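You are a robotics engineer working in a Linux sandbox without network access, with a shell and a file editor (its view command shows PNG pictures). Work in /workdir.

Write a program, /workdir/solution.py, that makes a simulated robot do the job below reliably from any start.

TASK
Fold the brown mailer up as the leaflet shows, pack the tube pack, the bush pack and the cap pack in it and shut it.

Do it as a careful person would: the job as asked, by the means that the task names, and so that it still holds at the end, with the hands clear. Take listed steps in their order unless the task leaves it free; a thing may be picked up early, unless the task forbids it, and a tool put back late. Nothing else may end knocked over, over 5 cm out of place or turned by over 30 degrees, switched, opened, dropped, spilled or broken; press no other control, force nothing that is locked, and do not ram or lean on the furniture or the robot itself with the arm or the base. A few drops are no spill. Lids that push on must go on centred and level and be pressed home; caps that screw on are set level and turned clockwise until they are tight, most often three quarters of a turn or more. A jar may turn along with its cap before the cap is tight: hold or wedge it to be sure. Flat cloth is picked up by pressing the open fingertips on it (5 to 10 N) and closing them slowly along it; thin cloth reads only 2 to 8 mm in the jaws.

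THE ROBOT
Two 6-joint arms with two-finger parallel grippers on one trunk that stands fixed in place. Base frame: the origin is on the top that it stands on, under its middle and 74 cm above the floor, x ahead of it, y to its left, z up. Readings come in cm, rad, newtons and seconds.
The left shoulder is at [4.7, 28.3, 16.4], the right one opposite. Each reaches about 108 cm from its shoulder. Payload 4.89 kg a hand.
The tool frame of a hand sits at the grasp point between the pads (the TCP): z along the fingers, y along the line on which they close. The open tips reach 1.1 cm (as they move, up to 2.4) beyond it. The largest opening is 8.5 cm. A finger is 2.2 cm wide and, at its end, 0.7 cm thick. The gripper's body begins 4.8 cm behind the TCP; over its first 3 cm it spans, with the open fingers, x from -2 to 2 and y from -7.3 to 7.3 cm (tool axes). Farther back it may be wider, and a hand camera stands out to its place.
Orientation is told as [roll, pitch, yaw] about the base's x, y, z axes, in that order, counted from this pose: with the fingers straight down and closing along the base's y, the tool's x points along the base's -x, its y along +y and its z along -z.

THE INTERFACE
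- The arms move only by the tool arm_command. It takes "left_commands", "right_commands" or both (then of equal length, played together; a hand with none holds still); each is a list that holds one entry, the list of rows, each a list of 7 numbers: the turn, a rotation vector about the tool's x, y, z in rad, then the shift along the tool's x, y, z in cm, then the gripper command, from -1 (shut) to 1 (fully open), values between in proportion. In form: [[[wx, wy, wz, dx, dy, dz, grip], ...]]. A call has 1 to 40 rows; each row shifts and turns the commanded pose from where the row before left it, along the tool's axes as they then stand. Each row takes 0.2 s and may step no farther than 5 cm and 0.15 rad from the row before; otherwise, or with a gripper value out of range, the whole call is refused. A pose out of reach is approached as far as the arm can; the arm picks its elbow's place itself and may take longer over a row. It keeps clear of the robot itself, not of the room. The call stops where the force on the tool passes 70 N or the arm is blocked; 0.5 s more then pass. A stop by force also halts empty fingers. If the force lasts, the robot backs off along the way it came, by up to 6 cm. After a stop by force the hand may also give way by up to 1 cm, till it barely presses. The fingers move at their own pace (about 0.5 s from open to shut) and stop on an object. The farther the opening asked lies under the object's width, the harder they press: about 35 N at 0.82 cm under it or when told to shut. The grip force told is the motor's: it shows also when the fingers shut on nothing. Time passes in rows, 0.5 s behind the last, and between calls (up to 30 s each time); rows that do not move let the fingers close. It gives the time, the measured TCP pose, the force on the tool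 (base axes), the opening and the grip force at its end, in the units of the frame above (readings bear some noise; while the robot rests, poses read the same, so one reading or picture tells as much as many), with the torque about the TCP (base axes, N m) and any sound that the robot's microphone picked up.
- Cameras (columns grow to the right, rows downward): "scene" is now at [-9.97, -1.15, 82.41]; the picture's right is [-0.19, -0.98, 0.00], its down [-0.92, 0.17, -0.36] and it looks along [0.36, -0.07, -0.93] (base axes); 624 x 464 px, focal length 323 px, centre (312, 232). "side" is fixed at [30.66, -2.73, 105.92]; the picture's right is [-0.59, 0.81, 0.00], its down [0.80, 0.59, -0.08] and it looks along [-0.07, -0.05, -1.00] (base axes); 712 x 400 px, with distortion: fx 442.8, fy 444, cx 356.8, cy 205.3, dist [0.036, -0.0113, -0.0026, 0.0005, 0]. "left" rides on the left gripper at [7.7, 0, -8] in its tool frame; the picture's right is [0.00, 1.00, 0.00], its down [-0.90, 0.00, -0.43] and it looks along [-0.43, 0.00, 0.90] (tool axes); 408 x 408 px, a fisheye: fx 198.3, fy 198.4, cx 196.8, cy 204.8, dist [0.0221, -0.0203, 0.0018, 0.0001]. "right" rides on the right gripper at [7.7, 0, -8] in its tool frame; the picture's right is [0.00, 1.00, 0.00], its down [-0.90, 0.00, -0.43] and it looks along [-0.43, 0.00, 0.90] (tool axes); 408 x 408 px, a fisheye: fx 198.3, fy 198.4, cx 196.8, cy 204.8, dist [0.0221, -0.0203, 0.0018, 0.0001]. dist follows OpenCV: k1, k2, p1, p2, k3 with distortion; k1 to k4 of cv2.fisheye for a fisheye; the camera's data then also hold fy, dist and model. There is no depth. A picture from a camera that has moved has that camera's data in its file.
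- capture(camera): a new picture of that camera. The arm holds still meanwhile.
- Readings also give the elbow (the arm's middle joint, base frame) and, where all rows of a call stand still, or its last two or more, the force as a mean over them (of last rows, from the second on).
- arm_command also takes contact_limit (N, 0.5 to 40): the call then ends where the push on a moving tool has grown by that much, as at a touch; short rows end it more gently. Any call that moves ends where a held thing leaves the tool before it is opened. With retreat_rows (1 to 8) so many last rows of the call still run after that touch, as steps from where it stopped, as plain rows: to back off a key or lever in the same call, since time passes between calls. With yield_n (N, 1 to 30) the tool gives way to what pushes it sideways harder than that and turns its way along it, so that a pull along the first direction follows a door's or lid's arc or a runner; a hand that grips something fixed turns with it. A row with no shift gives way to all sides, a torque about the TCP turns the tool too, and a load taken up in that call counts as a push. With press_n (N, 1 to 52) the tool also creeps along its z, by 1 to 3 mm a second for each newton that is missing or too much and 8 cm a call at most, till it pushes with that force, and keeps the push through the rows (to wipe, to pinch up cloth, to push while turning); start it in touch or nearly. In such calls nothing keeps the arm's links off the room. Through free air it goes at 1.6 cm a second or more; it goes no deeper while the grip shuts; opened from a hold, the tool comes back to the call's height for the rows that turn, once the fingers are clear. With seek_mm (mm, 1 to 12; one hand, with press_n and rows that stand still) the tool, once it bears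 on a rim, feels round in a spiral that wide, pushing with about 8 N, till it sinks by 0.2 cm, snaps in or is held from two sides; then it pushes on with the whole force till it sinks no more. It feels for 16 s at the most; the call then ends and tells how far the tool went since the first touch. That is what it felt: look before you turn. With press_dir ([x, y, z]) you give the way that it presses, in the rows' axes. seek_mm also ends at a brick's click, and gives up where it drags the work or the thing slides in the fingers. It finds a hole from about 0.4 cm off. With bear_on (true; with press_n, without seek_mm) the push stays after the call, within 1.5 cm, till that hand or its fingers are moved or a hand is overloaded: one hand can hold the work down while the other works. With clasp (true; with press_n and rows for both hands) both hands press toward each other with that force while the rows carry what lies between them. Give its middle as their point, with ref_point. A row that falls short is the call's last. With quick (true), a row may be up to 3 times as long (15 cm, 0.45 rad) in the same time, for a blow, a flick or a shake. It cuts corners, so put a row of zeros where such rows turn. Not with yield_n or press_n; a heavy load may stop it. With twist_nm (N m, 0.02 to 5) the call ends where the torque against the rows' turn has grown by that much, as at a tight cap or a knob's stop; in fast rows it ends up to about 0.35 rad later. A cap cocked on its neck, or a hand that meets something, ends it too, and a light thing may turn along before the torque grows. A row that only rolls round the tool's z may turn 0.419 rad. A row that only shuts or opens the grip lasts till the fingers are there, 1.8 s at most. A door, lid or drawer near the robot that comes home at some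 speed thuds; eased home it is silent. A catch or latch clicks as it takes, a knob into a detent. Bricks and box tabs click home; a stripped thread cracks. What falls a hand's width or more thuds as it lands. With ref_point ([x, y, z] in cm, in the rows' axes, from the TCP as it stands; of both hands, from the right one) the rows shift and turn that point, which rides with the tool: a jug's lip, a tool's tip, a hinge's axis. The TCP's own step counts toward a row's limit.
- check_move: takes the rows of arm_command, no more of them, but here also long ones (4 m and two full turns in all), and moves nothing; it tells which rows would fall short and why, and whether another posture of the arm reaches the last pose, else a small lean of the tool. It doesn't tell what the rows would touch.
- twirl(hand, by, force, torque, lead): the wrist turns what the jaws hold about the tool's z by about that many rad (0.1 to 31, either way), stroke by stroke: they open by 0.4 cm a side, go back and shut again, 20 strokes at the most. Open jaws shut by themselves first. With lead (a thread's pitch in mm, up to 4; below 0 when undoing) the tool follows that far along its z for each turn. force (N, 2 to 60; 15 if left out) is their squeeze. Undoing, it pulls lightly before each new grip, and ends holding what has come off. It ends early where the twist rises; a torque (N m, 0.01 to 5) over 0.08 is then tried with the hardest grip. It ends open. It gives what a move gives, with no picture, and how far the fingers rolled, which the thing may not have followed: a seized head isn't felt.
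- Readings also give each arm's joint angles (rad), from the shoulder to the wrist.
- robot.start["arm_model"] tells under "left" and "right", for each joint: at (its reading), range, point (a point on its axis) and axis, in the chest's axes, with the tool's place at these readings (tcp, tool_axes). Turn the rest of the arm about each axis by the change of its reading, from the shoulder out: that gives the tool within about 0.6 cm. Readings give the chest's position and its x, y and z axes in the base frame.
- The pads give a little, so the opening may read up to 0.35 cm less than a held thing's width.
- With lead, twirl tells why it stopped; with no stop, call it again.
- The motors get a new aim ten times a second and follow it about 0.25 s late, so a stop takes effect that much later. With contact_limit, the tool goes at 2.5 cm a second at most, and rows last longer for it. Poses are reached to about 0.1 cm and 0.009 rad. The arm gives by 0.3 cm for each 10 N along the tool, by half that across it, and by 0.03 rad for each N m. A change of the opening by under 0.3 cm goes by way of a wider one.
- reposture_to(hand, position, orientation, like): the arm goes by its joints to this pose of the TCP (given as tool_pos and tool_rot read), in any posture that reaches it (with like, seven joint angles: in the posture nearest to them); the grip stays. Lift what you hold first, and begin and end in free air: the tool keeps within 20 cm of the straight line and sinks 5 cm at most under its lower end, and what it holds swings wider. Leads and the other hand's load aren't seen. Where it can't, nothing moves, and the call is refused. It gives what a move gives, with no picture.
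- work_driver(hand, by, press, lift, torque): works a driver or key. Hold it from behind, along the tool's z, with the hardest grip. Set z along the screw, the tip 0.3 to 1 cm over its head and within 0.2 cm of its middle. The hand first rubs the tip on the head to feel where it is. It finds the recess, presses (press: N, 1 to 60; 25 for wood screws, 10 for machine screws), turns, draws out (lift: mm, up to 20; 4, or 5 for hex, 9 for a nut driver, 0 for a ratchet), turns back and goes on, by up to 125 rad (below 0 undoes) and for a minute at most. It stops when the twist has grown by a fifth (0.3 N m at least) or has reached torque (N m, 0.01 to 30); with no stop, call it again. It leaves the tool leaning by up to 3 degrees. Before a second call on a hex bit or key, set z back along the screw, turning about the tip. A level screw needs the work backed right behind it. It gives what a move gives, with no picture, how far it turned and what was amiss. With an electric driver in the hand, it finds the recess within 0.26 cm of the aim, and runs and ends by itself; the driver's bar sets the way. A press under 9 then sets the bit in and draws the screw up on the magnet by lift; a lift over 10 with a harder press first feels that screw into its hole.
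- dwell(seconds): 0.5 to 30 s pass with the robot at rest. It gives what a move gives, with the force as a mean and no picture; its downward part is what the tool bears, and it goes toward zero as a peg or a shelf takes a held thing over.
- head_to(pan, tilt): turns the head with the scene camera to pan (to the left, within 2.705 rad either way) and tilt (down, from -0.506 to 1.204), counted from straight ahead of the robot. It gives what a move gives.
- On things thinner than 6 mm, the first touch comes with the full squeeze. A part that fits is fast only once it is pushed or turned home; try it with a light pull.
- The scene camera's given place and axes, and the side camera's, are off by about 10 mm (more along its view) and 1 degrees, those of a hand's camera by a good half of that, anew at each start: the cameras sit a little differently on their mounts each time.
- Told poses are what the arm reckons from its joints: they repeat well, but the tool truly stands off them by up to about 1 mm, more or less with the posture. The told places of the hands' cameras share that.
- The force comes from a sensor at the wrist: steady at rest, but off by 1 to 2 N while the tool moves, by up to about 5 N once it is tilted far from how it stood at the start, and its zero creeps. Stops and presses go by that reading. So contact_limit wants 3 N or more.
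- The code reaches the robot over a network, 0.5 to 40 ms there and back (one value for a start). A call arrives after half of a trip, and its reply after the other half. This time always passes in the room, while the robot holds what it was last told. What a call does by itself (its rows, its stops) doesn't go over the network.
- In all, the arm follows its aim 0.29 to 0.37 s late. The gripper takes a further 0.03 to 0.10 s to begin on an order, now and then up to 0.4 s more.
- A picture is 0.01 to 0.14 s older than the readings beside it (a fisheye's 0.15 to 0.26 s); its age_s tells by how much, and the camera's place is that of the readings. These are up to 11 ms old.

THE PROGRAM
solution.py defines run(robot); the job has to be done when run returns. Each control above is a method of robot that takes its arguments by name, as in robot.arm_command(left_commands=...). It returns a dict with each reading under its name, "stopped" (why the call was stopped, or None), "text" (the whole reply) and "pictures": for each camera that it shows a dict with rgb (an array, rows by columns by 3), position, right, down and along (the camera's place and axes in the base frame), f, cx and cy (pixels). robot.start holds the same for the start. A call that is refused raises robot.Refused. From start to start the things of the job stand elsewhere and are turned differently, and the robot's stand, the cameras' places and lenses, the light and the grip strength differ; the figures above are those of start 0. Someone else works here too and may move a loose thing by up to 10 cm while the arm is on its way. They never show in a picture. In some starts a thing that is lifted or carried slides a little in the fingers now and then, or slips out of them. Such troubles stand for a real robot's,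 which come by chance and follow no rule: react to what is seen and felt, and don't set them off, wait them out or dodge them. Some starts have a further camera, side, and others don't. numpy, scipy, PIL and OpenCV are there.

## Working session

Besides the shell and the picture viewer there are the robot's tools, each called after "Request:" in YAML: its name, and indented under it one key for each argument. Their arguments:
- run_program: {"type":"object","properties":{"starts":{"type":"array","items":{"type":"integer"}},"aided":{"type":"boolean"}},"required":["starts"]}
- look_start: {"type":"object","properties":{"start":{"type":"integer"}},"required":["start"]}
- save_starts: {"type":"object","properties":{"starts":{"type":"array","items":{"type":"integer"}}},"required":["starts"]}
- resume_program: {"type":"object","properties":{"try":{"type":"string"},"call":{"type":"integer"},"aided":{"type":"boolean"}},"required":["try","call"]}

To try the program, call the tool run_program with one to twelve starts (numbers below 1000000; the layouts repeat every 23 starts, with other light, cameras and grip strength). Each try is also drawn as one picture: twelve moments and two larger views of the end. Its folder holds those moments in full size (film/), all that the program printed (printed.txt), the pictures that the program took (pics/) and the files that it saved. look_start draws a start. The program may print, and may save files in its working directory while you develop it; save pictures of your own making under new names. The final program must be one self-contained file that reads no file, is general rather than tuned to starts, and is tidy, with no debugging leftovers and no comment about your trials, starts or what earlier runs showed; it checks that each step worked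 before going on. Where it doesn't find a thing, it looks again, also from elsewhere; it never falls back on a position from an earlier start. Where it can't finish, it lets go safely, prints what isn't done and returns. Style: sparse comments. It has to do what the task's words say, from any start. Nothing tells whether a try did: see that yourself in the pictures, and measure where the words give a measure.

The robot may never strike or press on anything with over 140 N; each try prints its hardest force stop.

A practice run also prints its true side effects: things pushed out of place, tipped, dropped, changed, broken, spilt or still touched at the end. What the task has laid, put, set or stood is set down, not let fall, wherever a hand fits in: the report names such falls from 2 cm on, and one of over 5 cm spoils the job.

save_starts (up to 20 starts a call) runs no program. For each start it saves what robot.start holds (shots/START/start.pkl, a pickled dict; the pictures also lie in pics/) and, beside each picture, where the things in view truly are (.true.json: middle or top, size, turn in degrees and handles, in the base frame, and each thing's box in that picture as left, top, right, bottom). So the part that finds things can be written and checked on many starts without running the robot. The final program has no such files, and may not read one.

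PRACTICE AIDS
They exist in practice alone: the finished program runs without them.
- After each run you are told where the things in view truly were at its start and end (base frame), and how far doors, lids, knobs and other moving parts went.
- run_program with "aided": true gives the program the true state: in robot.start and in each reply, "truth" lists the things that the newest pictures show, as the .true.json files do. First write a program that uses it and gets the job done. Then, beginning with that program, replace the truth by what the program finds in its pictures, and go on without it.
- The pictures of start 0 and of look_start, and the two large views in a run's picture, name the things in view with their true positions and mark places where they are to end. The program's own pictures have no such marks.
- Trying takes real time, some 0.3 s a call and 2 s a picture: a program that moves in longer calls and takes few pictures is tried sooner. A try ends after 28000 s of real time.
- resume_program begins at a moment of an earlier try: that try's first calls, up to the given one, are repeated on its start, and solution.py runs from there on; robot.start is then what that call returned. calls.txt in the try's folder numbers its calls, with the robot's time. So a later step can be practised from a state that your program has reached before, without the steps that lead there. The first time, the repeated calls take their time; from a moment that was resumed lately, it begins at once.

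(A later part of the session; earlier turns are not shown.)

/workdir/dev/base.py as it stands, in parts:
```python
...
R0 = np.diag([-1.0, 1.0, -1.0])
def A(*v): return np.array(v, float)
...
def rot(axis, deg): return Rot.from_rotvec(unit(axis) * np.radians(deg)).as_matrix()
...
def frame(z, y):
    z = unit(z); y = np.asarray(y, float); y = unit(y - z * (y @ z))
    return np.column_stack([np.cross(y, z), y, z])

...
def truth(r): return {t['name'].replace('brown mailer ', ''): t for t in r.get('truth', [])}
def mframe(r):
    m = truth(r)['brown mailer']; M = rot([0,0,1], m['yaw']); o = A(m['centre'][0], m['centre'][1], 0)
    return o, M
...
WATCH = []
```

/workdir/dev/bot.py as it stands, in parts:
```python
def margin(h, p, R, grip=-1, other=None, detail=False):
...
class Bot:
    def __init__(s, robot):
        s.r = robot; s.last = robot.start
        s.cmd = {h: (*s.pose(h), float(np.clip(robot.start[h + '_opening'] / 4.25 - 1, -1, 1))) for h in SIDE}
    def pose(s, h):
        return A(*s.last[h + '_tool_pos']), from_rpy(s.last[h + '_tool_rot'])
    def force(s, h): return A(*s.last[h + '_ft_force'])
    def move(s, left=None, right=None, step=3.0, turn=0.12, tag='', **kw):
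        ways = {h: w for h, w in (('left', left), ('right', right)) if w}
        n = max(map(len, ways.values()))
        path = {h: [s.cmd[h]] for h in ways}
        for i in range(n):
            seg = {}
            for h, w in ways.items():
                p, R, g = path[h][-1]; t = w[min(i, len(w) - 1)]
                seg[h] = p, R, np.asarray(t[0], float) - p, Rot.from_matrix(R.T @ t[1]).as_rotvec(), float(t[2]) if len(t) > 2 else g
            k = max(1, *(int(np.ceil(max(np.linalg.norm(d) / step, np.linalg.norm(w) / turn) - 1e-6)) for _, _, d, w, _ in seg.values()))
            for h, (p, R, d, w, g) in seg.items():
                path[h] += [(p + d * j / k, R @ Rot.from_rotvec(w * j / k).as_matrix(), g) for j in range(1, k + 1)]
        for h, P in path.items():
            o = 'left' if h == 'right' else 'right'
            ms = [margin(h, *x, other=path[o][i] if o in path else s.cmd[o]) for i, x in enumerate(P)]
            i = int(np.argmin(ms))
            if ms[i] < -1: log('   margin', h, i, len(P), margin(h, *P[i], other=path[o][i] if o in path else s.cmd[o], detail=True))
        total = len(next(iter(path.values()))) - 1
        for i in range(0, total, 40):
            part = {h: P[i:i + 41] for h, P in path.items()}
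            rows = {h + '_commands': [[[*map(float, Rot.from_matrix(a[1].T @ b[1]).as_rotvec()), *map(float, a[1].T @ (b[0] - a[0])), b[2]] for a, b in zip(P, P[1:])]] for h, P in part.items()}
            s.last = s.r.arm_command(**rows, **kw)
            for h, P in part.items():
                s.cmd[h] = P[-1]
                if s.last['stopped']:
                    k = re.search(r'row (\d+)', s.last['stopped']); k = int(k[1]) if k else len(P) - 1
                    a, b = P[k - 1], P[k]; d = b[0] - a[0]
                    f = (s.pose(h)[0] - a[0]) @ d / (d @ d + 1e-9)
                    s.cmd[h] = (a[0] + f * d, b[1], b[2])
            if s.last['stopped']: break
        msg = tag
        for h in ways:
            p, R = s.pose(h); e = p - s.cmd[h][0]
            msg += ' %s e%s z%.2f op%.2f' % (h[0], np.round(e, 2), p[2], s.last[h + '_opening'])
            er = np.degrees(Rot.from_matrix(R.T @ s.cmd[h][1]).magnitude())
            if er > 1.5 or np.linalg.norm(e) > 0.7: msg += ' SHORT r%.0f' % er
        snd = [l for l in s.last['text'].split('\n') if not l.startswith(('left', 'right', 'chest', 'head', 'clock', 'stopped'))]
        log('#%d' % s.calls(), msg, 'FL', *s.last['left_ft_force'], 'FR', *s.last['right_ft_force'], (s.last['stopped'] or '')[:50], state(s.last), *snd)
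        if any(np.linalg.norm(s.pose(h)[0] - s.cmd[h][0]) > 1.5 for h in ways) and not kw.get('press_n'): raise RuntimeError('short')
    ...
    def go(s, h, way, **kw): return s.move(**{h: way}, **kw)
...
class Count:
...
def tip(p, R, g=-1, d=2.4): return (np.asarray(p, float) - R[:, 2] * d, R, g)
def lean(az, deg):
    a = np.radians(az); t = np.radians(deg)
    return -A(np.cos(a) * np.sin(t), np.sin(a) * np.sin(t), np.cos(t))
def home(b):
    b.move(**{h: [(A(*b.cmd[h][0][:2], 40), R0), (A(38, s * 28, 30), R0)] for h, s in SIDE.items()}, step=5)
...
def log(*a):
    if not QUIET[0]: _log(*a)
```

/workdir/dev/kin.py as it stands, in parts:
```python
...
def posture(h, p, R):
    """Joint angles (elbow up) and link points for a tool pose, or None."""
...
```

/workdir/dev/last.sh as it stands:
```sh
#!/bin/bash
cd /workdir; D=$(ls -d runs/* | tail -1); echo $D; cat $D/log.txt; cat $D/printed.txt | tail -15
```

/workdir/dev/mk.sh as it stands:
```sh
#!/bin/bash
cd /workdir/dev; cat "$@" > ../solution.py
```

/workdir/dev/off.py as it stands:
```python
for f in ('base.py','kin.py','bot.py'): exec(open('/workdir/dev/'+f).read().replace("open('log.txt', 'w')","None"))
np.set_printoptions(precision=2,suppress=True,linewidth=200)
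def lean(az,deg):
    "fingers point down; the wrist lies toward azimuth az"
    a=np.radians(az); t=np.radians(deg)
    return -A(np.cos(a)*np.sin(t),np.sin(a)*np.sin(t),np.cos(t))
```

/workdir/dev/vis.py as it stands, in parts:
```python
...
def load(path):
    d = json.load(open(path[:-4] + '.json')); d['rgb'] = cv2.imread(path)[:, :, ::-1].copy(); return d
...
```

Request:
run_program:
  starts: [22]
  aided: true

```text
start 22: the program crashed; ended at 23 s after 8 calls; force stops 0; side effects: none; picture: runs/019_start22/film.png
truly, at the start (base frame, cm): brown mailer middle [24.3, 2.3, 0.2], turned 98.0 degrees; tube pack middle [22.5, -30.3, 0.9], turned 122.0 degrees; brown mailer inside top [23.9, 2.2, 0.3], turned 98.0 degrees; bush pack middle [19.7, 36.3, 0.9], turned 66.0 degrees; cap pack middle [32.7, 33.8, 0.9], turned -84.0 degrees; brown mailer left front ear middle [35.0, -8.9, 0.2], turned to -0.0 degrees (shut 90.0, open 0.0); brown mailer front wall middle [33.3, 3.6, 0.2], turned to 0.0 degrees (shut 90.0, open 0.0); brown mailer left outer wall middle [26.2, -11.2, 0.2], turned to -0.0 degrees (shut 90.0, open 0.0)
truly, at the end (base frame, cm): brown mailer middle [24.2, 2.2, 0.2], turned 97.0 degrees; tube pack middle [22.5, -30.3, 0.9], turned 122.0 degrees; brown mailer inside top [23.8, 2.2, 0.3], turned 97.0 degrees; bush pack middle [19.7, 36.3, 0.9], turned 66.0 degrees; cap pack middle [32.7, 33.8, 0.9], turned -84.0 degrees; brown mailer right back ear middle [13.6, 13.6, 0.2], turned to 0.0 degrees (shut 90.0, open 0.0); brown mailer front wall middle [33.0, 3.4, 1.3], turned to 21.2 degrees (shut 90.0, open 0.0); brown mailer right outer wall middle [22.4, 15.7, 0.2], turned to 0.0 degrees (shut 90.0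, open 0.0); brown mailer left front ear middle [34.5, -9.2, 1.3], turned to -0.0 degrees (shut 90.0, open 0.0); brown mailer right wall top middle [22.0, 19.3, 0.2], turned to -0.0 degrees (shut 90.0, open 0.0); brown mailer back wall middle [15.1, 1.1, 0.2], turned to 0.0 degrees (shut 90.0, open 0.0); brown mailer right inner wall middle [21.5, 22.8, 0.2], turned to -0.0 degrees (shut 90.0, open 0.0); brown mailer right lid wing middle [4.6, 11.4, 0.2], turned to 0.0 degrees (shut 90.0, open 0.0); brown mailer right front ear middle [31.3, 15.9, 1.3], turned to 0.0 degrees (shut 90.0, open 0.0); brown mailer lid middle [6.2, -0.1, 0.2], turned to -0.0 degrees (shut 90.0, open 0.0); brown mailer left outer wall middle [25.9, -11.3, 0.2], turned to 0.0 degrees (shut 90.0, open 0.0)
truly, parts that move: brown mailer left front ear turns from 90 (shut) to 0 (open) degrees: -0 at the start, -0 to -0 on the way, -0 at the end; brown mailer front wall turns from 90 (shut) to 0 (open) degrees: 0 at the start, 0 to 51.2 on the way, 21.2 at the end; brown mailer left outer wall turns from 90 (shut) to 0 (open) degrees: -0 at the start, -0 to -0 on the way, 0 at the end; brown mailer right front ear turns from 90 (shut) to 0 (open) degrees: -0 at the start, -0 to -0 on the way, 0 at the end; brown mailer left inner wall turns from 90 (shut) to 0 (open) degrees: 0 at the start, 0 to 0 on the way, 0 at the end; brown mailer left wall top turns from 90 (shut) to 0 (open) degrees: 0 at the start, 0 to 0 on the way, -0 at the end; brown mailer right inner wall turns from 90 (shut) to 0 (open) degrees: 0 at the start, 0 to 0 on the way, -0 at the end; brown mailer right wall top turns from 90 (shut) to 0 (open) degrees: 0 at the start, 0 to 0 on the way, -0 at the end
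Traceback (most recent call last):
  File "solution.py", line 184, in run
    b.go('left', [H(4), H2(4), H2(-0.3), H2(-0.3)])
    ~~~~^^^^^^^^^^^^^^^^^^^^^^^^^^^^^^^^^^^^^^^^^^^
  File "solution.py", line 146, in go
    def go(s, h, way, **kw): return s.move(**{h: way}, **kw)
                                    ~~~~~~^^^^^^^^^^^^^^^^^^
  File "solution.py", line 143, in move
    if any(np.linalg.norm(s.pose(h)[0] - s.cmd[h][0]) > 1.5 for h in ways) and not kw.get('press_n'): raise RuntimeError('short')
                                                                                                      ^^^^^^^^^^^^^^^^^^^^^^^^^^^
RuntimeError: short
```

```bash
cd /workdir/dev; ./last.sh | cut -c1-200
```

```text
runs/019_start22
#1  l e[-0.03 -0.07  0.02] z30.02 op8.51 r e[-0.05 -0.04 -0.08] z29.92 op8.51 FL -0.1 0.1 0.0 FR -0.1 1.1 0.3  [24.3, 2.3, 0.2] y98.0 t0  ?
#2  l e[-0.02 -0.06 -0.02] z3.03 op6.43 r e[-0.04  0.02 -0.05] z2.95 op0.00 FL 0.3 -0.1 0.5 FR -0.2 -0.1 -0.1  [24.3, 2.3, 0.2] y98.0 t0  ?
#3  l e[ 0.05 -0.05  0.75] z2.20 op6.69 SHORT r0 FL -1.6 3.6 25.4 FR 0.2 0.5 0.1  [24.3, 2.3, 0.2] y98.0 t0  ?
#4  r e[0.36 0.02 0.02] z2.42 op0.00 FL -1.9 2.9 25.6 FR 11.1 -0.5 0.0  [24.3, 2.3, 0.2] y98.0 t0  ?
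#5  r e[-0.    0.04  0.01] z2.41 op0.00 FL -2.3 2.6 25.3 FR -1.3 0.9 2.3  [24.2, 2.3, 0.2] y98.0 t0 FW=1 ?
#6  r e[0.39 0.01 0.33] z7.40 op0.00 FL -3.2 1.7 24.7 FR 11.2 -1.1 6.0  [24.1, 2.2, 0.2] y97.0 t0 FW=51 ?
#7 rel r e[-0.02  0.06 -0.07] z2.63 op0.00 FL -2.9 1.6 24.7 FR 0.4 0.5 0.0  [24.1, 2.2, 0.2] y97.0 t0 FW=21 ?
   margin left 7 9 {'lim': 0.4, 'sing': 20.3, 'wrist': -1.6, 'hand': 10.1, 'fore': 9.7, 'post': 9.3, 'table': 6.0, 'other': 14.0}
#8  l e[ 0.08 -0.02  2.09] z4.05 op0.00 SHORT r0 FL 1.0 0.2 -0.2 FR 0.2 0.3 0.1  [24.2, 2.2, 0.2] y97.0 t0 FW=21 ?
Traceback (most recent call last):
  File "solution.py", line 184, in run
    b.go('left', [H(4), H2(4), H2(-0.3), H2(-0.3)])
    ~~~~^^^^^^^^^^^^^^^^^^^^^^^^^^^^^^^^^^^^^^^^^^^
  File "solution.py", line 146, in go
    def go(s, h, way, **kw): return s.move(**{h: way}, **kw)
                                    ~~~~~~^^^^^^^^^^^^^^^^^^
  File "solution.py", line 143, in move
    if any(np.linalg.norm(s.pose(h)[0] - s.cmd[h][0]) > 1.5 for h in ways) and not kw.get('press_n'): raise RuntimeError('short')
                                                                                                      ^^^^^^^^^^^^^^^^^^^^^^^^^^^
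RuntimeError: short
```

```bash
cd /workdir/dev; cat > wrap.py <<'EOF'

_run = run
def run(robot):
    import traceback
    try: _run(robot)
    except Exception: log(''.join(traceback.format_exc().splitlines(True)[-9:]))
EOF
cat > e1.py <<'EOF'
def run(robot):
    b = Bot(Count(robot)); WATCH[:] = ['FW']
    o, M = mframe(robot.start)
    W = lambda *p: o + M @ A(*p)
    home(b)
    RL = frame(M @ lean(0,10),-M[:,1])
    RR = frame([0,0,-1],M[:,1])
    H = lambda z: tip(W(2,1,z),RL,0.5,1.6)
    b.move([H(10),H(1.5)],[tip(W(-12,-13.6,12),RR)])
    b.go('left', [H(0.2)]*2)
    M0=M; o = A(31,2,0); M = rot([0,0,1],90)
    RL = frame(M @ lean(0,10),-M[:,1]);RR = frame([0,0,-1],M[:,1])
    b.go('left', [H(0.2)]*2, step=1.0, tag='drag')
    o, M = mframe(b.last)
    RL2 = frame(M @ lean(0,15),-M[:,1])
    H2 = lambda z: tip(W(5,4,z),RL2,-1)
    b.move([H(4), H2(4), H2(-0.6), H2(-0.6)],[tip(W(-4,-13.6,8),RR),tip(W(-4,-13.6,0.6),RR)])
    b.go('right', [tip(W(-4,-13.6,0),RR),tip(W(-4,-12.5,0),RR)], step=0.3)
    def P(a):
        t=np.radians(a); L=6.5-0.55-0.006*a
        return tip(W(-4,-5.9-0.65-L*np.cos(t)-0.1*np.sin(t),0.15+L*np.sin(t)-0.15*np.cos(t)), RR)
    b.go('right', [P(a) for a in np.arange(2.5,16,2.5)]+[P(a) for a in np.arange(12.5,3,-2.5)]+[tip(W(-4,-13.5,0.5), RR),tip(W(-4,-13.5,0), RR)])
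    b.go('right', [P(a) for a in np.arange(0,56,2.5)])
    assert truth(b.last)['front wall']['now']>15
    b.go('right', [tip(W(-4,-14,5), RR),tip(W(-4,-14,0.3), RR)], step=1.5, tag='rel')
    def Q(a, L=5.0, u=-4):
        t=np.radians(a); d=A(0,-np.cos(t),np.sin(t)); n=A(0,-np.sin(t),-np.cos(t))
        c=A(u,-5.9,0.15)+d*L+n*0.15
        if a<90: return tip(W(u,-5.9-0.65-6.3*np.cos(t)-0.15*np.sin(t),max(0.3,6.5*np.sin(t)-2)), RR)
        return tip(W(*(c+A(0,-0.65,0))), RR)
    cur=20
    for a in (105,120,140,160,175):
        b.go('right', [Q(x) for x in np.arange(cur,a+1,10)]+[Q(a)]*2, tag='to %d'%a)
        if np.linalg.norm(b.force('right'))>25: break
        cur=max(30,a*0.5-10)
        b.go('right', [Q(x) for x in np.arange(a,cur-1,-10)]+[Q(cur)]*2, tag='rel')
    b.go('right', [Q(x) for x in np.arange(a,59,-10)]+[tip(W(-4,-11,9),RR),tip(W(-4,-2,9),RR),tip(W(-4,-2,5),RR)], tag='inside')
    def S(a, L=5.0, u=-4):
        t=np.radians(a); d=A(0,-np.cos(t),np.sin(t)); n=A(0,np.sin(t),np.cos(t))
        return tip(W(*(A(u,-5.9,0.15)+d*L+n*0.15+A(0,0.65,0))), RR)
    for a in (70,45,20,2):
        b.go('right', [S(x) for x in np.arange(100,a,-10)]+[S(a)]*2, tag='open %d'%a)
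        b.go('right', [S(x) for x in np.arange(a,100,10)]+[S(105)]*2, tag='rel')
    b.go('right',[tip(W(-12,-13.6,14),RR)])
    b.go('left', [H2(4),H(4),H(0.2),H(0.2)])
    o = A(31,-6,0); M = rot([0,0,1],130)
    RL = frame(M @ lean(0,10),-M[:,1])
    b.go('right',[(A(38,-35,25),R0)])
    b.go('left', [H(0.2)]*2, step=1.0, turn=0.06,tag='drag')
    b.go('left', [H(10)])
EOF
./mk.sh base.py kin.py bot.py e1.py wrap.py
```

```text
(no output)
```

Request:
run_program:
  starts: [22]
  aided: true

```text
start 22: the program ran to its end; ended at 30 s after 9 calls; force stops 0; side effects: none; picture: runs/020_start22/film.png
truly, at the start (base frame, cm): brown mailer middle [24.3, 2.3, 0.2], turned 98.0 degrees; tube pack middle [22.5, -30.3, 0.9], turned 122.0 degrees; brown mailer inside top [23.9, 2.2, 0.3], turned 98.0 degrees; bush pack middle [19.7, 36.3, 0.9], turned 66.0 degrees; cap pack middle [32.7, 33.8, 0.9], turned -84.0 degrees; brown mailer left front ear middle [35.0, -8.9, 0.2], turned to -0.0 degrees (shut 90.0, open 0.0); brown mailer front wall middle [33.3, 3.6, 0.2], turned to 0.0 degrees (shut 90.0, open 0.0); brown mailer left outer wall middle [26.2, -11.2, 0.2], turned to -0.0 degrees (shut 90.0, open 0.0)
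truly, at the end (base frame, cm): brown mailer middle [27.2, 2.0, 0.2], turned 95.0 degrees; tube pack middle [22.5, -30.3, 0.9], turned 122.0 degrees; brown mailer inside top [26.8, 1.9, 0.3], turned 95.0 degrees; bush pack middle [19.7, 36.3, 0.9], turned 66.0 degrees; cap pack middle [32.7, 33.8, 0.9], turned -84.0 degrees; brown mailer front wall middle [36.2, 2.7, 0.2], turned to -0.1 degrees (shut 90.0, open 0.0); brown mailer left front ear middle [37.2, -9.9, 0.2], turned to 0.0 degrees (shut 90.0, open 0.0); brown mailer back wall middle [18.0, 1.2, 0.2], turned to 0.0 degrees (shut 90.0, open 0.0); brown mailer right outer wall middle [26.0, 15.5, 0.2], turned to 0.1 degrees (shut 90.0, open 0.0); brown mailer right front ear middle [35.1, 15.3, 0.2], turned to 0.2 degrees (shut 90.0, open 0.0); brown mailer right back ear middle [17.1, 13.8, 0.2], turned to 0.2 degrees (shut 90.0, open 0.0); brown mailer right wall top middle [25.7, 19.1, 0.2], turned to -0.0 degrees (shut 90.0, open 0.0); brown mailer left outer wall middle [28.3, -11.6, 0.2], turned to 0.1 degrees (shut 90.0, open 0.0); brown mailer left wall top middle [28.6, -15.1, 0.2], turned to -0.0 degrees (shut 90.0, open 0.0); brown mailer left back ear middle [19.2, -11.3, 0.2], turned to 0.0 degrees (shut 90.0, open 0.0); brown mailer right inner wall middle [25.5, 22.6, 0.2], turned to -0.0 degrees (shut 90.0, open 0.0)
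truly, parts that move: brown mailer left front ear turns from 90 (shut) to 0 (open) degrees: -0 at the start, -0 to -0 on the way, 0 at the end; brown mailer front wall turns from 90 (shut) to 0 (open) degrees: 0 at the start, -0.1 to 0.2 on the way, -0.1 at the end; brown mailer left outer wall turns from 90 (shut) to 0 (open) degrees: -0 at the start, -0 to 0.1 on the way, 0.1 at the end; brown mailer right front ear turns from 90 (shut) to 0 (open) degrees: -0 at the start, -0 to 0.2 on the way, 0.2 at the end; brown mailer left inner wall turns from 90 (shut) to 0 (open) degrees: 0 at the start, 0 to 0 on the way, 0 at the end; brown mailer left wall top turns from 90 (shut) to 0 (open) degrees: 0 at the start, 0 to 0 on the way, -0 at the end; brown mailer right inner wall turns from 90 (shut) to 0 (open) degrees: 0 at the start, 0 to 0 on the way, -0 at the end; brown mailer right wall top turns from 90 (shut) to 0 (open) degrees: 0 at the start, 0 to 0 on the way, -0 at the end
```

```bash
cd /workdir/dev; ./last.sh | cut -c1-200
```

```text
runs/020_start22
#1  l e[-0.04 -0.04 -0.01] z29.99 op8.51 r e[-0.07  0.01 -0.05] z29.95 op8.51 FL 0.2 0.2 -0.1 FR -0.2 0.7 0.2  [24.3, 2.3, 0.2] y98.0 t0  ?
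#2  l e[ 0.04 -0.08 -0.01] z3.07 op6.43 r e[-0.03  0.04 -0.06] z14.34 op0.00 FL 0.4 -0.1 0.5 FR 0.0 0.1 0.1  [24.3, 2.3, 0.2] y98.0 t0  ?
#3  l e[ 0.12 -0.08  0.42] z2.20 op6.56 FL -0.7 -1.1 12.1 FR 0.4 0.4 0.2  [24.3, 2.3, 0.2] y98.0 t0  ?
#4 drag l e[-0.09 -0.06  0.35] z2.13 op6.66 FL -4.6 0.7 13.6 FR 0.0 0.3 0.0  [27.7, 2.0, 0.2] y95.0 t0  ?
#5  l e[-0.06 -0.04 -0.06] z3.26 op6.43 r e[0.05 0.05 0.11] z12.83 op0.00 SHORT r5 FL 0.3 0.0 0.1 FR 0.1 -0.7 -0.5 stopped in row 3 (left hand): the held thing left  [27.7, 2.0, 0.2] y95.0 t0  ?
#7  r e[-0.35  0.13  0.29] z2.69 op0.00 SHORT r5 FL 0.6 0.3 -0.3 FR 2.1 0.3 3.1  [27.3, 2.0, 0.2] y95.0 t0  ?
#8  r e[-0.34  0.22  0.18] z2.58 op0.00 SHORT r5 FL 0.3 0.6 -0.1 FR 0.2 0.8 0.3  [27.2, 2.0, 0.2] y95.0 t0  ?
#9  r e[-0.42 -0.06  0.14] z7.21 op0.00 SHORT r5 FL 0.3 0.4 -0.1 FR 0.1 0.7 -0.1  [27.2, 2.0, 0.2] y95.0 t0  ?
Traceback (most recent call last):
  File "solution.py", line 218, in run
    try: _run(robot)
         ~~~~^^^^^^^
  File "solution.py", line 187, in run
    assert truth(b.last)['front wall']['now']>15
           ^^^^^^^^^^^^^^^^^^^^^^^^^^^^^^^^^^^^^
AssertionError
```

```bash
cd /workdir/dev; python3 - <<'EOF'
s=open('bot.py').read()
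old=s[s.index("        total = len(next(iter"):s.index("        msg = tag")]
new='''        while len(next(iter(path.values()))) > 1:
            part = {h: P[:41] for h, P in path.items()}
            rows = {h + '_commands': [[[*map(float, Rot.from_matrix(a[1].T @ b[1]).as_rotvec()), *map(float, a[1].T @ (b[0] - a[0])), b[2]] for a, b in zip(P, P[1:])]] for h, P in part.items()}
            s.last = s.r.arm_command(**rows, **kw)
            why = s.last['stopped']
            if not why:
                for h in path: s.cmd[h] = part[h][-1]; path[h] = path[h][40:]
                continue
            log('   STOP', why)
            k = re.search(r'row (\\d+)', why); k = int(k[1]) if k else len(next(iter(part.values()))) - 1
            for h in path:
                p, R = s.pose(h); s.cmd[h] = (p - s.force(h) / 30, R, part[h][k][2])
            if 'held thing' not in why or carry: break
            path = {h: [s.cmd[h], ((s.cmd[h][0] + P[k][0]) / 2, Slerp([0, 1], Rot.from_matrix([s.cmd[h][1], P[k][1]]))(0.5).as_matrix(), P[k][2])] + P[k:] for h, P in path.items()}
'''
s=s.replace(old,new).replace("tag='', **kw","tag='', carry=False, **kw")
open('bot.py','w').write(s)
s=open('e1.py').read()
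a=s.index("    b.move([H(10),H(1.5)]"); e=s.index("    RL2 = ")
s=s[:a]+s[e:]
s=s.replace("b.move([H(4), H2(4), H2(-0.6), H2(-0.6)],[tip(W(-4,-13.6,8),RR),tip(W(-4,-13.6,0.6),RR)])","b.move([H2(8), H2(1.5)],[tip(W(-4,-13.6,8),RR),tip(W(-4,-13.6,0.6),RR)]); b.go('left',[H2(-0.6)]*2)")
s=s[:s.index("    b.go('right',[tip(W(-12,-13.6,14),RR)])")]
open('e1.py','w').write(s)
EOF
./mk.sh base.py kin.py bot.py e1.py wrap.py; cd ..; python3 - <<'EOF'
import json,glob
for i in range(23):
    T={}
    for f in glob.glob(f'shots/{i}/pics/*.true.json'):
        for t in json.load(open(f))['things']: T[t['name']]=t
    g=lambda n:(*T[n]['centre'][:2],T[n]['yaw']) if n in T else None
    print(i,g('brown mailer'),'T',g('tube pack'),'B',g('bush pack'),'C',g('cap pack'))
EOF
```

```text
0 (27.7, -2.8, 96.0) T (18.3, -35.0, 138.0) B (11.9, 20.2, 90.0) C (3.0, 26.4, 66.0)
1 (30.1, 3.5, 100.0) T (22.3, -37.5, 138.0) B (24.1, 33.9, 41.0) C (6.8, 28.3, 148.0)
2 (18.8, 1.1, 69.0) T (25.7, -44.9, -99.0) B (22.3, 28.7, -87.0) C (5.8, 28.8, -68.0)
3 (23.0, -5.2, 72.0) T (27.6, -39.1, 12.0) B (6.7, 19.9, 172.0) C (23.2, 27.9, 78.0)
4 (18.3, -5.5, 80.0) T (23.2, -55.7, -28.0) B (23.4, 31.7, 175.0) C (28.5, 23.3, 167.0)
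5 (20.0, 15.0, 97.0) T (22.0, -27.3, 20.0) B (24.9, 40.5, 151.0) C (33.9, 32.2, -157.0)
6 (21.3, 1.4, 117.0) T (15.3, -29.5, 170.0) B (27.5, 36.5, 176.0) C (17.1, 36.2, 58.0)
7 (18.9, -4.8, 104.0) T (20.3, -44.9, -119.0) B (18.7, 25.1, 15.0) C (5.9, 22.8, -15.0)
8 (19.0, 3.9, 115.0) T (22.8, -44.2, 91.0) B (26.5, 30.3, -159.0) C (14.6, 31.8, 155.0)
9 (20.9, 6.8, -125.0) T (25.8, 37.5, -92.0) B (9.9, -20.8, -33.0) C (17.2, -33.4, 121.0)
10 (15.6, -1.0, 70.0) T (0.4, -27.2, 123.0) B (20.8, 31.3, -6.0) C (0.2, 29.1, 9.0)
11 (22.5, 7.4, 106.0) T (19.4, -41.3, -107.0) B (29.8, 40.9, 144.0) C (29.5, 30.4, 43.0)
12 (20.1, 1.7, 72.0) T (33.9, -45.3, 163.0) B (24.3, 42.7, 61.0) C (34.8, 29.3, -31.0)
13 (18.1, 5.8, 67.0) T (29.0, -27.2, 142.0) B (23.3, 35.8, -3.0) C (33.0, 43.0, -87.0)
14 (28.3, -0.1, 112.0) T (20.3, -38.3, -66.0) B (33.7, 33.8, -144.0) C (9.0, 24.4, -53.0)
15 (28.3, -13.7, 80.0) T (26.8, -53.5, -148.0) B (14.6, 21.4, -62.0) C (30.8, 17.7, 155.0)
16 (21.5, -15.2, 123.0) T (27.4, -60.0, -138.0) B (23.0, 16.7, 20.0) C (9.1, 16.1, 86.0)
17 (25.8, -3.8, 67.0) T (29.8, -36.4, 143.0) B (35.4, 41.0, 173.0) C (17.9, 31.2, -173.0)
18 (15.3, 12.6, -89.0) T (24.0, 43.8, 179.0) B (19.2, -30.7, 74.0) C (31.7, -16.2, 1.0)
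19 (20.8, -0.7, 92.0) T (23.4, -35.9, 176.0) B (31.1, 32.9, 94.0) C (8.5, 29.1, 14.0)
20 (14.5, 8.3, -81.0) T (27.1, 36.3, 84.0) B (29.8, -13.9, 74.0) C (14.6, -28.3, 18.0)
21 (27.4, -4.3, 116.0) T (25.0, -44.5, 5.0) B (4.4, 23.5, 28.0) C (18.6, 29.6, 84.0)
22 (24.3, 2.3, 98.0) T (22.5, -30.3, 122.0) B (19.7, 36.3, 66.0) C (32.7, 33.8, -84.0)
```

Request:
run_program:
  starts: [0]
  aided: true

```text
start 0: the program ran to its end; ended at 17 s after 6 calls; force stops 1, the hardest at 70 N; side effects: mailer is still touched; picture: runs/021_start0/film.png
truly, at the start (base frame, cm): brown mailer middle [27.7, -2.8, 0.2], turned 96.0 degrees; tube pack middle [18.3, -35.0, 0.9], turned 138.0 degrees; brown mailer inside top [27.3, -2.9, 0.3], turned 96.0 degrees; bush pack middle [11.9, 20.2, 0.9], turned 90.0 degrees; cap pack middle [3.0, 26.4, 0.9], turned 66.0 degrees; brown mailer right front ear middle [35.5, 10.6, 0.2], turned to -0.0 degrees (shut 90.0, open 0.0); brown mailer right inner wall middle [25.7, 17.8, 0.2], turned to 0.0 degrees (shut 90.0, open 0.0); brown mailer right wall top middle [26.1, 14.3, 0.2], turned to 0.0 degrees (shut 90.0, open 0.0); brown mailer right outer wall middle [26.4, 10.7, 0.2], turned to -0.0 degrees (shut 90.0, open 0.0); brown mailer left front ear middle [37.9, -14.5, 0.2], turned to -0.0 degrees (shut 90.0, open 0.0); brown mailer front wall middle [36.8, -1.9, 0.2], turned to 0.0 degrees (shut 90.0, open 0.0); brown mailer left inner wall middle [29.8, -23.4, 0.2], turned to 0.0 degrees (shut 90.0, open 0.0); brown mailer left wall top middle [29.4, -19.9, 0.2], turned to 0.0 degrees (shut 90.0, open 0.0); brown mailer left outer wall middle [29.1, -16.4, 0.2], turned to -0.0 degrees (shut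 90.0, open 0.0); brown mailer right back ear middle [17.5, 8.9, 0.2], turned to 0.0 degrees (shut 90.0, open 0.0)
truly, at the end (base frame, cm): brown mailer middle [27.6, -2.8, 0.2], turned 95.0 degrees; tube pack middle [18.3, -35.0, 0.9], turned 138.0 degrees; brown mailer inside top [27.2, -2.8, 0.3], turned 95.0 degrees; bush pack middle [11.9, 20.2, 0.9], turned 90.0 degrees; cap pack middle [3.0, 26.4, 0.9], turned 66.0 degrees; brown mailer front wall middle [36.7, -2.0, 0.2], turned to -0.0 degrees (shut 90.0, open 0.0); brown mailer back wall middle [18.5, -3.6, 0.2], turned to 0.0 degrees (shut 90.0, open 0.0); brown mailer right back ear middle [17.5, 8.9, 0.2], turned to 0.0 degrees (shut 90.0, open 0.0); brown mailer right outer wall middle [26.4, 10.7, 0.2], turned to 0.0 degrees (shut 90.0, open 0.0); brown mailer left front ear middle [37.7, -14.6, 0.2], turned to 0.0 degrees (shut 90.0, open 0.0); brown mailer right wall top middle [26.1, 14.3, 0.2], turned to -0.0 degrees (shut 90.0, open 0.0); brown mailer right front ear middle [35.5, 10.6, 0.2], turned to 0.0 degrees (shut 90.0, open 0.0); brown mailer lid middle [9.5, -4.5, 0.2], turned to -0.0 degrees (shut 90.0, open 0.0); brown mailer left outer wall middle [28.9, -16.3, 0.2], turned to 0.1 degrees (shut 90.0, open 0.0); brown mailer right lid wing middle [8.4, 7.1, 0.2], turned to 0.0 degrees (shut 90.0, open 0.0); brown mailer right inner wall middle [25.7, 17.8, 0.2], turned to -0.0 degrees (shut 90.0, open 0.0)
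truly, parts that move: brown mailer right front ear turns from 90 (shut) to 0 (open) degrees: -0 at the start, -0 to -0 on the way, 0 at the end; brown mailer right inner wall turns from 90 (shut) to 0 (open) degrees: 0 at the start, 0 to 0 on the way, -0 at the end; brown mailer right wall top turns from 90 (shut) to 0 (open) degrees: 0 at the start, 0 to 0 on the way, -0 at the end; brown mailer right outer wall turns from 90 (shut) to 0 (open) degrees: -0 at the start, -0 to -0 on the way, 0 at the end; brown mailer left front ear turns from 90 (shut) to 0 (open) degrees: -0 at the start, -0 to -0 on the way, 0 at the end; brown mailer front wall turns from 90 (shut) to 0 (open) degrees: 0 at the start, 0 to 0 on the way, -0 at the end; brown mailer left inner wall turns from 90 (shut) to 0 (open) degrees: 0 at the start, 0 to 0 on the way, 0 at the end; brown mailer left wall top turns from 90 (shut) to 0 (open) degrees: 0 at the start, 0 to 0 on the way, 0 at the end
```

```bash
cd /workdir/dev; ./last.sh | cut -c1-200
```

```text
runs/021_start0
#1  l e[-0.01 -0.03  0.  ] z30.00 op8.51 r e[ 0.02 -0.06  0.04] z30.04 op8.51 FL 0.0 -0.1 0.2 FR 0.3 0.0 0.8  [27.7, -2.8, 0.2] y96.0 t0  ?
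#2  l e[-0.   -0.02  0.03] z3.85 op0.00 r e[-0.05 -0.01 -0.02] z2.98 op0.00 FL -0.2 0.7 0.3 FR 0.0 0.2 0.3  [27.7, -2.8, 0.2] y96.0 t0  ?
   STOP stopped in row 2 (left hand): the force on the tool passed its limit at 70 N (the readings are from after the stop); the commanded pose is now the measured one
#3  l e[-0.06  0.08  0.18] z2.91 op0.56 FL -1.7 2.4 5.5 FR -0.5 -0.1 0.1 stopped in row 2 (left hand): the force on the too [27.7, -2.8, 0.2] y96.0 t0  ? stops so far: 1, the hardest at 70 N
#4  r e[0.06 0.   0.22] z2.62 op0.00 FL -1.4 0.5 3.7 FR 3.3 0.0 5.1  [27.6, -2.8, 0.2] y95.0 t0  ? stops so far: 1, the hardest at 70 N
#5  r e[-0.08  0.02  0.04] z2.44 op0.00 FL -1.3 0.6 4.2 FR -0.2 -0.1 0.1  [27.6, -2.8, 0.2] y95.0 t0  ? stops so far: 1, the hardest at 70 N
#6  r e[-0.09 -0.02  0.02] z7.09 op0.00 FL -1.4 0.6 3.8 FR 0.3 0.0 -0.2  [27.6, -2.8, 0.2] y95.0 t0  ? stops so far: 1, the hardest at 70 N
Traceback (most recent call last):
  File "solution.py", line 206, in run
    try: _run(robot)
         ~~~~^^^^^^^
  File "solution.py", line 182, in run
    assert truth(b.last)['front wall']['now']>15
           ^^^^^^^^^^^^^^^^^^^^^^^^^^^^^^^^^^^^^
AssertionError
```

```bash
cd /workdir; ls runs/021_start0/film; python3 -c "
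import cv2,glob
f=sorted(glob.glob('runs/021_start0/film/*'))
a=cv2.imread(f[6]); print(a.shape); b=cv2.imread(f[-1])
cv2.imwrite('pics/m.png',cv2.hconcat([a,b]))"
```

```text
00_0s.png
01_0s.png
02_6s.png
03_6s.png
04_6s.png
05_12s.png
06_12s.png
07_17s.png
08_17s.png
09_17s.png
10_17s.png
11_17s.png
(400, 640, 3)
```

View /workdir/pics/m.png

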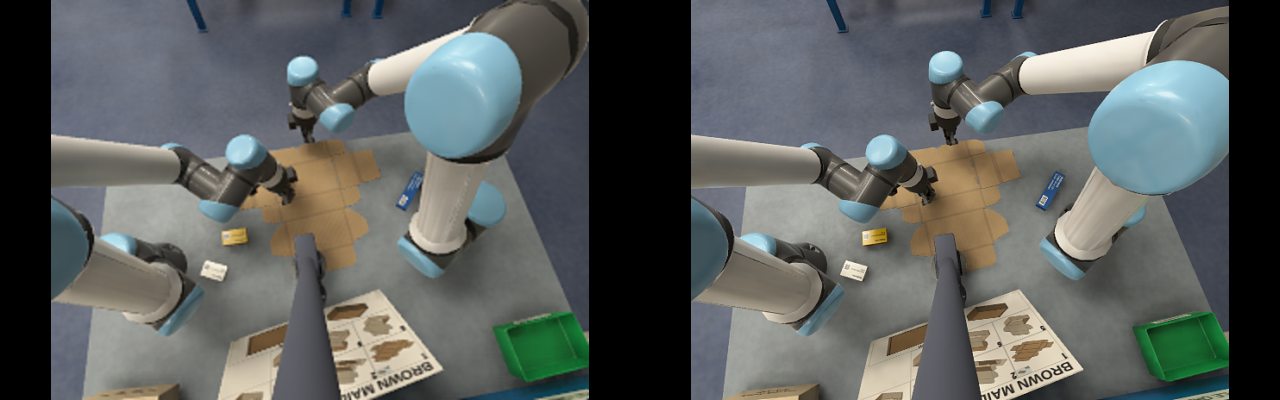

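```bash
cd /workdir/dev; sed -i "s/RL2 = frame(M @ lean(0,15)/RL2 = frame(M @ lean(0,5)/; s/tip(W(5,4,z),RL2,-1)/tip(W(4,3,z),RL2,-1)/; s/b.go('left',\[H2(-0.6)\]\*2)/b.go('left',[H2(-0.5)]*2,step=0.3)/; s/W(-4,/W(-7,/g; s/u=-4/u=-7/g" e1.py; sed -i 's/p - s.force(h) \/ 30, R/p, R/' bot.py; ./mk.sh base.py kin.py bot.py e1.py wrap.py; python3 - <<'EOF'
exec(open('off.py').read())
o=A(24.3,2.3,0);M=rot([0,0,1],98);W=lambda *p:o+M@A(*p)
L=tip(W(4,3,-0.5),frame(M@lean(0,5),-M[:,1]));RR=frame([0,0,-1],M[:,1])
print(margin('left',*L,other=tip(W(-7,-0.3,0.5),RR),detail=True))
print(margin('right',*tip(W(-7,-0.3,0.5),RR),other=L,detail=True))
EOF
```

```text
{'lim': 6.6, 'sing': 24.4, 'wrist': 9.1, 'hand': 17.7, 'fore': 8.1, 'post': 7.1, 'table': 6.4, 'other': 4.5}
{'lim': 9.8, 'sing': 25.4, 'wrist': 13.8, 'hand': 23.8, 'fore': 7.4, 'post': 11.3, 'table': 7.4, 'other': 4.5}
```

Request:
run_program:
  starts: [22]
  aided: true

```text
start 22: the program ran to its end; ended at 20 s after 6 calls; force stops 0; side effects: mailer is still touched; picture: runs/022_start22/film.png
truly, at the start (base frame, cm): brown mailer middle [24.3, 2.3, 0.2], turned 98.0 degrees; tube pack middle [22.5, -30.3, 0.9], turned 122.0 degrees; brown mailer inside top [23.9, 2.2, 0.3], turned 98.0 degrees; bush pack middle [19.7, 36.3, 0.9], turned 66.0 degrees; cap pack middle [32.7, 33.8, 0.9], turned -84.0 degrees; brown mailer left front ear middle [35.0, -8.9, 0.2], turned to -0.0 degrees (shut 90.0, open 0.0); brown mailer front wall middle [33.3, 3.6, 0.2], turned to 0.0 degrees (shut 90.0, open 0.0); brown mailer left outer wall middle [26.2, -11.2, 0.2], turned to -0.0 degrees (shut 90.0, open 0.0)
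truly, at the end (base frame, cm): brown mailer middle [24.0, 2.1, 0.2], turned 97.0 degrees; tube pack middle [22.5, -30.3, 0.9], turned 122.0 degrees; brown mailer inside top [23.7, 2.1, 0.3], turned 97.0 degrees; bush pack middle [19.7, 36.3, 0.9], turned 66.0 degrees; cap pack middle [32.7, 33.8, 0.9], turned -84.0 degrees; brown mailer back wall middle [14.9, 1.1, 0.2], turned to 0.0 degrees (shut 90.0, open 0.0); brown mailer left front ear middle [34.4, -9.4, 0.2], turned to 0.0 degrees (shut 90.0, open 0.0); brown mailer front wall middle [33.1, 3.2, 0.2], turned to 0.0 degrees (shut 90.0, open 0.0); brown mailer right outer wall middle [22.5, 15.7, 0.2], turned to 0.0 degrees (shut 90.0, open 0.0); brown mailer right back ear middle [13.7, 13.7, 0.2], turned to 0.0 degrees (shut 90.0, open 0.0); brown mailer right wall top middle [22.1, 19.2, 0.2], turned to -0.0 degrees (shut 90.0, open 0.0); brown mailer left outer wall middle [25.6, -11.4, 0.2], turned to 0.1 degrees (shut 90.0, open 0.0); brown mailer right front ear middle [31.6, 15.7, 0.2], turned to 0.0 degrees (shut 90.0, open 0.0); brown mailer lid middle [6.0, 0.1, 0.2], turned to -0.0 degrees (shut 90.0, open 0.0); brown mailer left wall top middle [26.0, -14.9, 0.2], turned to -0.0 degrees (shut 90.0, open 0.0); brown mailer right inner wall middle [21.7, 22.7, 0.2], turned to -0.0 degrees (shut 90.0, open 0.0)
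truly, parts that move: brown mailer left front ear turns from 90 (shut) to 0 (open) degrees: -0 at the start, -0 to -0 on the way, 0 at the end; brown mailer front wall turns from 90 (shut) to 0 (open) degrees: 0 at the start, 0 to 0 on the way, 0 at the end; brown mailer left outer wall turns from 90 (shut) to 0 (open) degrees: -0 at the start, -0 to 0.1 on the way, 0.1 at the end; brown mailer right front ear turns from 90 (shut) to 0 (open) degrees: -0 at the start, -0 to -0 on the way, 0 at the end; brown mailer left inner wall turns from 90 (shut) to 0 (open) degrees: 0 at the start, 0 to 0 on the way, 0 at the end; brown mailer left wall top turns from 90 (shut) to 0 (open) degrees: 0 at the start, 0 to 0 on the way, -0 at the end; brown mailer right inner wall turns from 90 (shut) to 0 (open) degrees: 0 at the start, 0 to 0 on the way, -0 at the end; brown mailer right wall top turns from 90 (shut) to 0 (open) degrees: 0 at the start, 0 to 0 on the way, -0 at the end
```

```bash
cd /workdir/dev; ./last.sh | cut -c1-200
```

```text
runs/022_start22
#1  l e[-0.04 -0.04 -0.01] z29.99 op8.51 r e[-0.07  0.01 -0.05] z29.95 op8.51 FL 0.2 0.2 -0.1 FR -0.2 0.7 0.2  [24.3, 2.3, 0.2] y98.0 t0  ?
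#2  l e[-0.01  0.02 -0.03] z3.86 op0.00 r e[-0.04  0.06 -0.12] z2.88 op0.00 FL 0.1 -0.2 0.6 FR -0.3 0.5 0.0  [24.3, 2.3, 0.2] y98.0 t0  ?
#3  l e[ 0.03 -0.07  0.85] z2.74 op0.00 SHORT r0 FL -4.1 4.3 24.4 FR 0.7 0.6 0.3  [24.3, 2.3, 0.2] y98.0 t0  ?
#4  r e[0.29 0.   0.01] z2.41 op0.00 FL -4.4 3.4 24.2 FR 9.5 -0.8 1.0  [24.2, 2.3, 0.2] y98.0 t0  ?
#5  r e[-0.    0.03  0.  ] z2.40 op0.00 FL -5.5 2.8 24.7 FR -0.6 1.5 2.1  [24.1, 2.2, 0.2] y97.0 t0  ?
#6  r e[-0.    0.03 -0.05] z7.02 op0.00 FL -5.8 2.1 24.4 FR 0.1 0.6 -0.5  [24.0, 2.1, 0.2] y97.0 t0  ?
Traceback (most recent call last):
  File "solution.py", line 206, in run
    try: _run(robot)
         ~~~~^^^^^^^
  File "solution.py", line 182, in run
    assert truth(b.last)['front wall']['now']>15
           ^^^^^^^^^^^^^^^^^^^^^^^^^^^^^^^^^^^^^
AssertionError
```

```bash
cd /workdir/dev; python3 - <<'EOF'
s=open('bot.py').read()
s=s.replace("s.cmd = {h: (*s.pose(h), float(","s.cmd = {h: (s.pose(h)[0] - s.force(h) / 33 * (np.linalg.norm(s.force(h)) > 4), s.pose(h)[1], float(")
open('bot.py','w').write(s)
s=open('e1.py').read()
a=s.index("    home(b)"); e=s.index("    def Q(")
s=s[:a]+'''    RR = frame([0,0,-1],M[:,1])
    RL2 = frame(M @ lean(0,5),-M[:,1])
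    H2 = lambda z: tip(W(4,3,z),RL2,-1)
    p,R,g=b.cmd['left']
    b.move([(p+A(0,0,4),R,1),H2(6),H2(1.2)],[tip(W(-7,-14.5,3),b.cmd['right'][1]),tip(W(-7,-14.5,3),frame([0,0,-1],M[:,0])),tip(W(-7,-14.5,3),RR),tip(W(-7,-14,0.5),RR)],turn=0.145)
    b.go('left',[H2(-0.4)]*2,step=0.3)
'''+s[e:]
open('e1.py','w').write(s)
EOF
./mk.sh base.py kin.py bot.py e1.py wrap.py; python3 - <<'EOF'
exec(open('off.py').read())
o=A(24.3,2.3,0);M=rot([0,0,1],98);W=lambda *p:o+M@A(*p)
for y in (-M[:,1],M[:,0],M[:,1],-M[:,0]): print(posture('right',*tip(W(-7,-14,3),frame([0,0,-1],y))[:2])[0])
EOF
```

```text
[0.61 0.28 2.07 2.35 1.57 2.04]
[0.61 0.28 2.07 2.35 1.57 0.47]
[ 0.61  0.28  2.07  2.35  1.57 -1.1 ]
[ 0.61  0.28  2.07  2.35  1.57 -2.67]
```

Request:
resume_program:
  try: "019_start22"
  call: 7
  aided: true

```text
start 22: the program ran to its end; ended at 78 s after 20 calls; force stops 0; side effects: mailer is still touched; picture: runs/023_start22/film.png
truly, at the start (base frame, cm): brown mailer middle [24.3, 2.3, 0.2], turned 98.0 degrees; tube pack middle [22.5, -30.3, 0.9], turned 122.0 degrees; brown mailer inside top [23.9, 2.2, 0.3], turned 98.0 degrees; bush pack middle [19.7, 36.3, 0.9], turned 66.0 degrees; cap pack middle [32.7, 33.8, 0.9], turned -84.0 degrees; brown mailer left front ear middle [35.0, -8.9, 0.2], turned to -0.0 degrees (shut 90.0, open 0.0); brown mailer front wall middle [33.3, 3.6, 0.2], turned to 0.0 degrees (shut 90.0, open 0.0); brown mailer left outer wall middle [26.2, -11.2, 0.2], turned to -0.0 degrees (shut 90.0, open 0.0)
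truly, at the end (base frame, cm): brown mailer middle [24.4, 2.1, 0.2], turned 97.0 degrees; tube pack middle [22.5, -30.3, 0.9], turned 122.0 degrees; brown mailer inside top [24.0, 2.1, 0.3], turned 97.0 degrees; bush pack middle [19.7, 36.3, 0.9], turned 66.0 degrees; cap pack middle [32.7, 33.8, 0.9], turned -84.0 degrees; brown mailer back wall middle [15.3, 1.0, 0.2], turned to 0.0 degrees (shut 90.0, open 0.0); brown mailer left front ear middle [34.5, -9.3, 1.7], turned to -2.9 degrees (shut 90.0, open 0.0); brown mailer right outer wall middle [22.7, 15.6, 0.2], turned to 0.5 degrees (shut 90.0, open 0.0); brown mailer front wall middle [32.9, 3.2, 1.9], turned to 33.1 degrees (shut 90.0, open 0.0); brown mailer left outer wall middle [26.1, -11.4, 0.2], turned to 0.5 degrees (shut 90.0, open 0.0); brown mailer right back ear middle [13.9, 13.5, 0.2], turned to 0.1 degrees (shut 90.0, open 0.0); brown mailer left wall top middle [26.5, -14.9, 0.2], turned to -0.0 degrees (shut 90.0, open 0.0); brown mailer right wall top middle [22.3, 19.2, 0.2], turned to -0.0 degrees (shut 90.0, open 0.0); brown mailer right front ear middle [31.3, 15.7, 1.7], turned to -2.9 degrees (shut 90.0, open 0.0); brown mailer left back ear middle [17.0, -11.5, 0.2], turned to 0.1 degrees (shut 90.0, open 0.0); brown mailer left inner wall middle [27.0, -18.4, 0.2], turned to -0.0 degrees (shut 90.0, open 0.0)
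truly, parts that move: brown mailer left front ear turns from 90 (shut) to 0 (open) degrees: -0 at the start, -77 to -0 on the way, -2.9 at the end; brown mailer front wall turns from 90 (shut) to 0 (open) degrees: 0 at the start, 0 to 161.3 on the way, 33.1 at the end; brown mailer left outer wall turns from 90 (shut) to 0 (open) degrees: -0 at the start, -0 to 0.5 on the way, 0.5 at the end; brown mailer right front ear turns from 90 (shut) to 0 (open) degrees: -0 at the start, -77 to -0 on the way, -2.9 at the end; brown mailer left inner wall turns from 90 (shut) to 0 (open) degrees: 0 at the start, 0 to 0 on the way, -0 at the end; brown mailer left wall top turns from 90 (shut) to 0 (open) degrees: 0 at the start, 0 to 0 on the way, -0 at the end; brown mailer right inner wall turns from 90 (shut) to 0 (open) degrees: 0 at the start, 0 to 0 on the way, -0 at the end; brown mailer right wall top turns from 90 (shut) to 0 (open) degrees: 0 at the start, 0 to 0 on the way, -0 at the end
```

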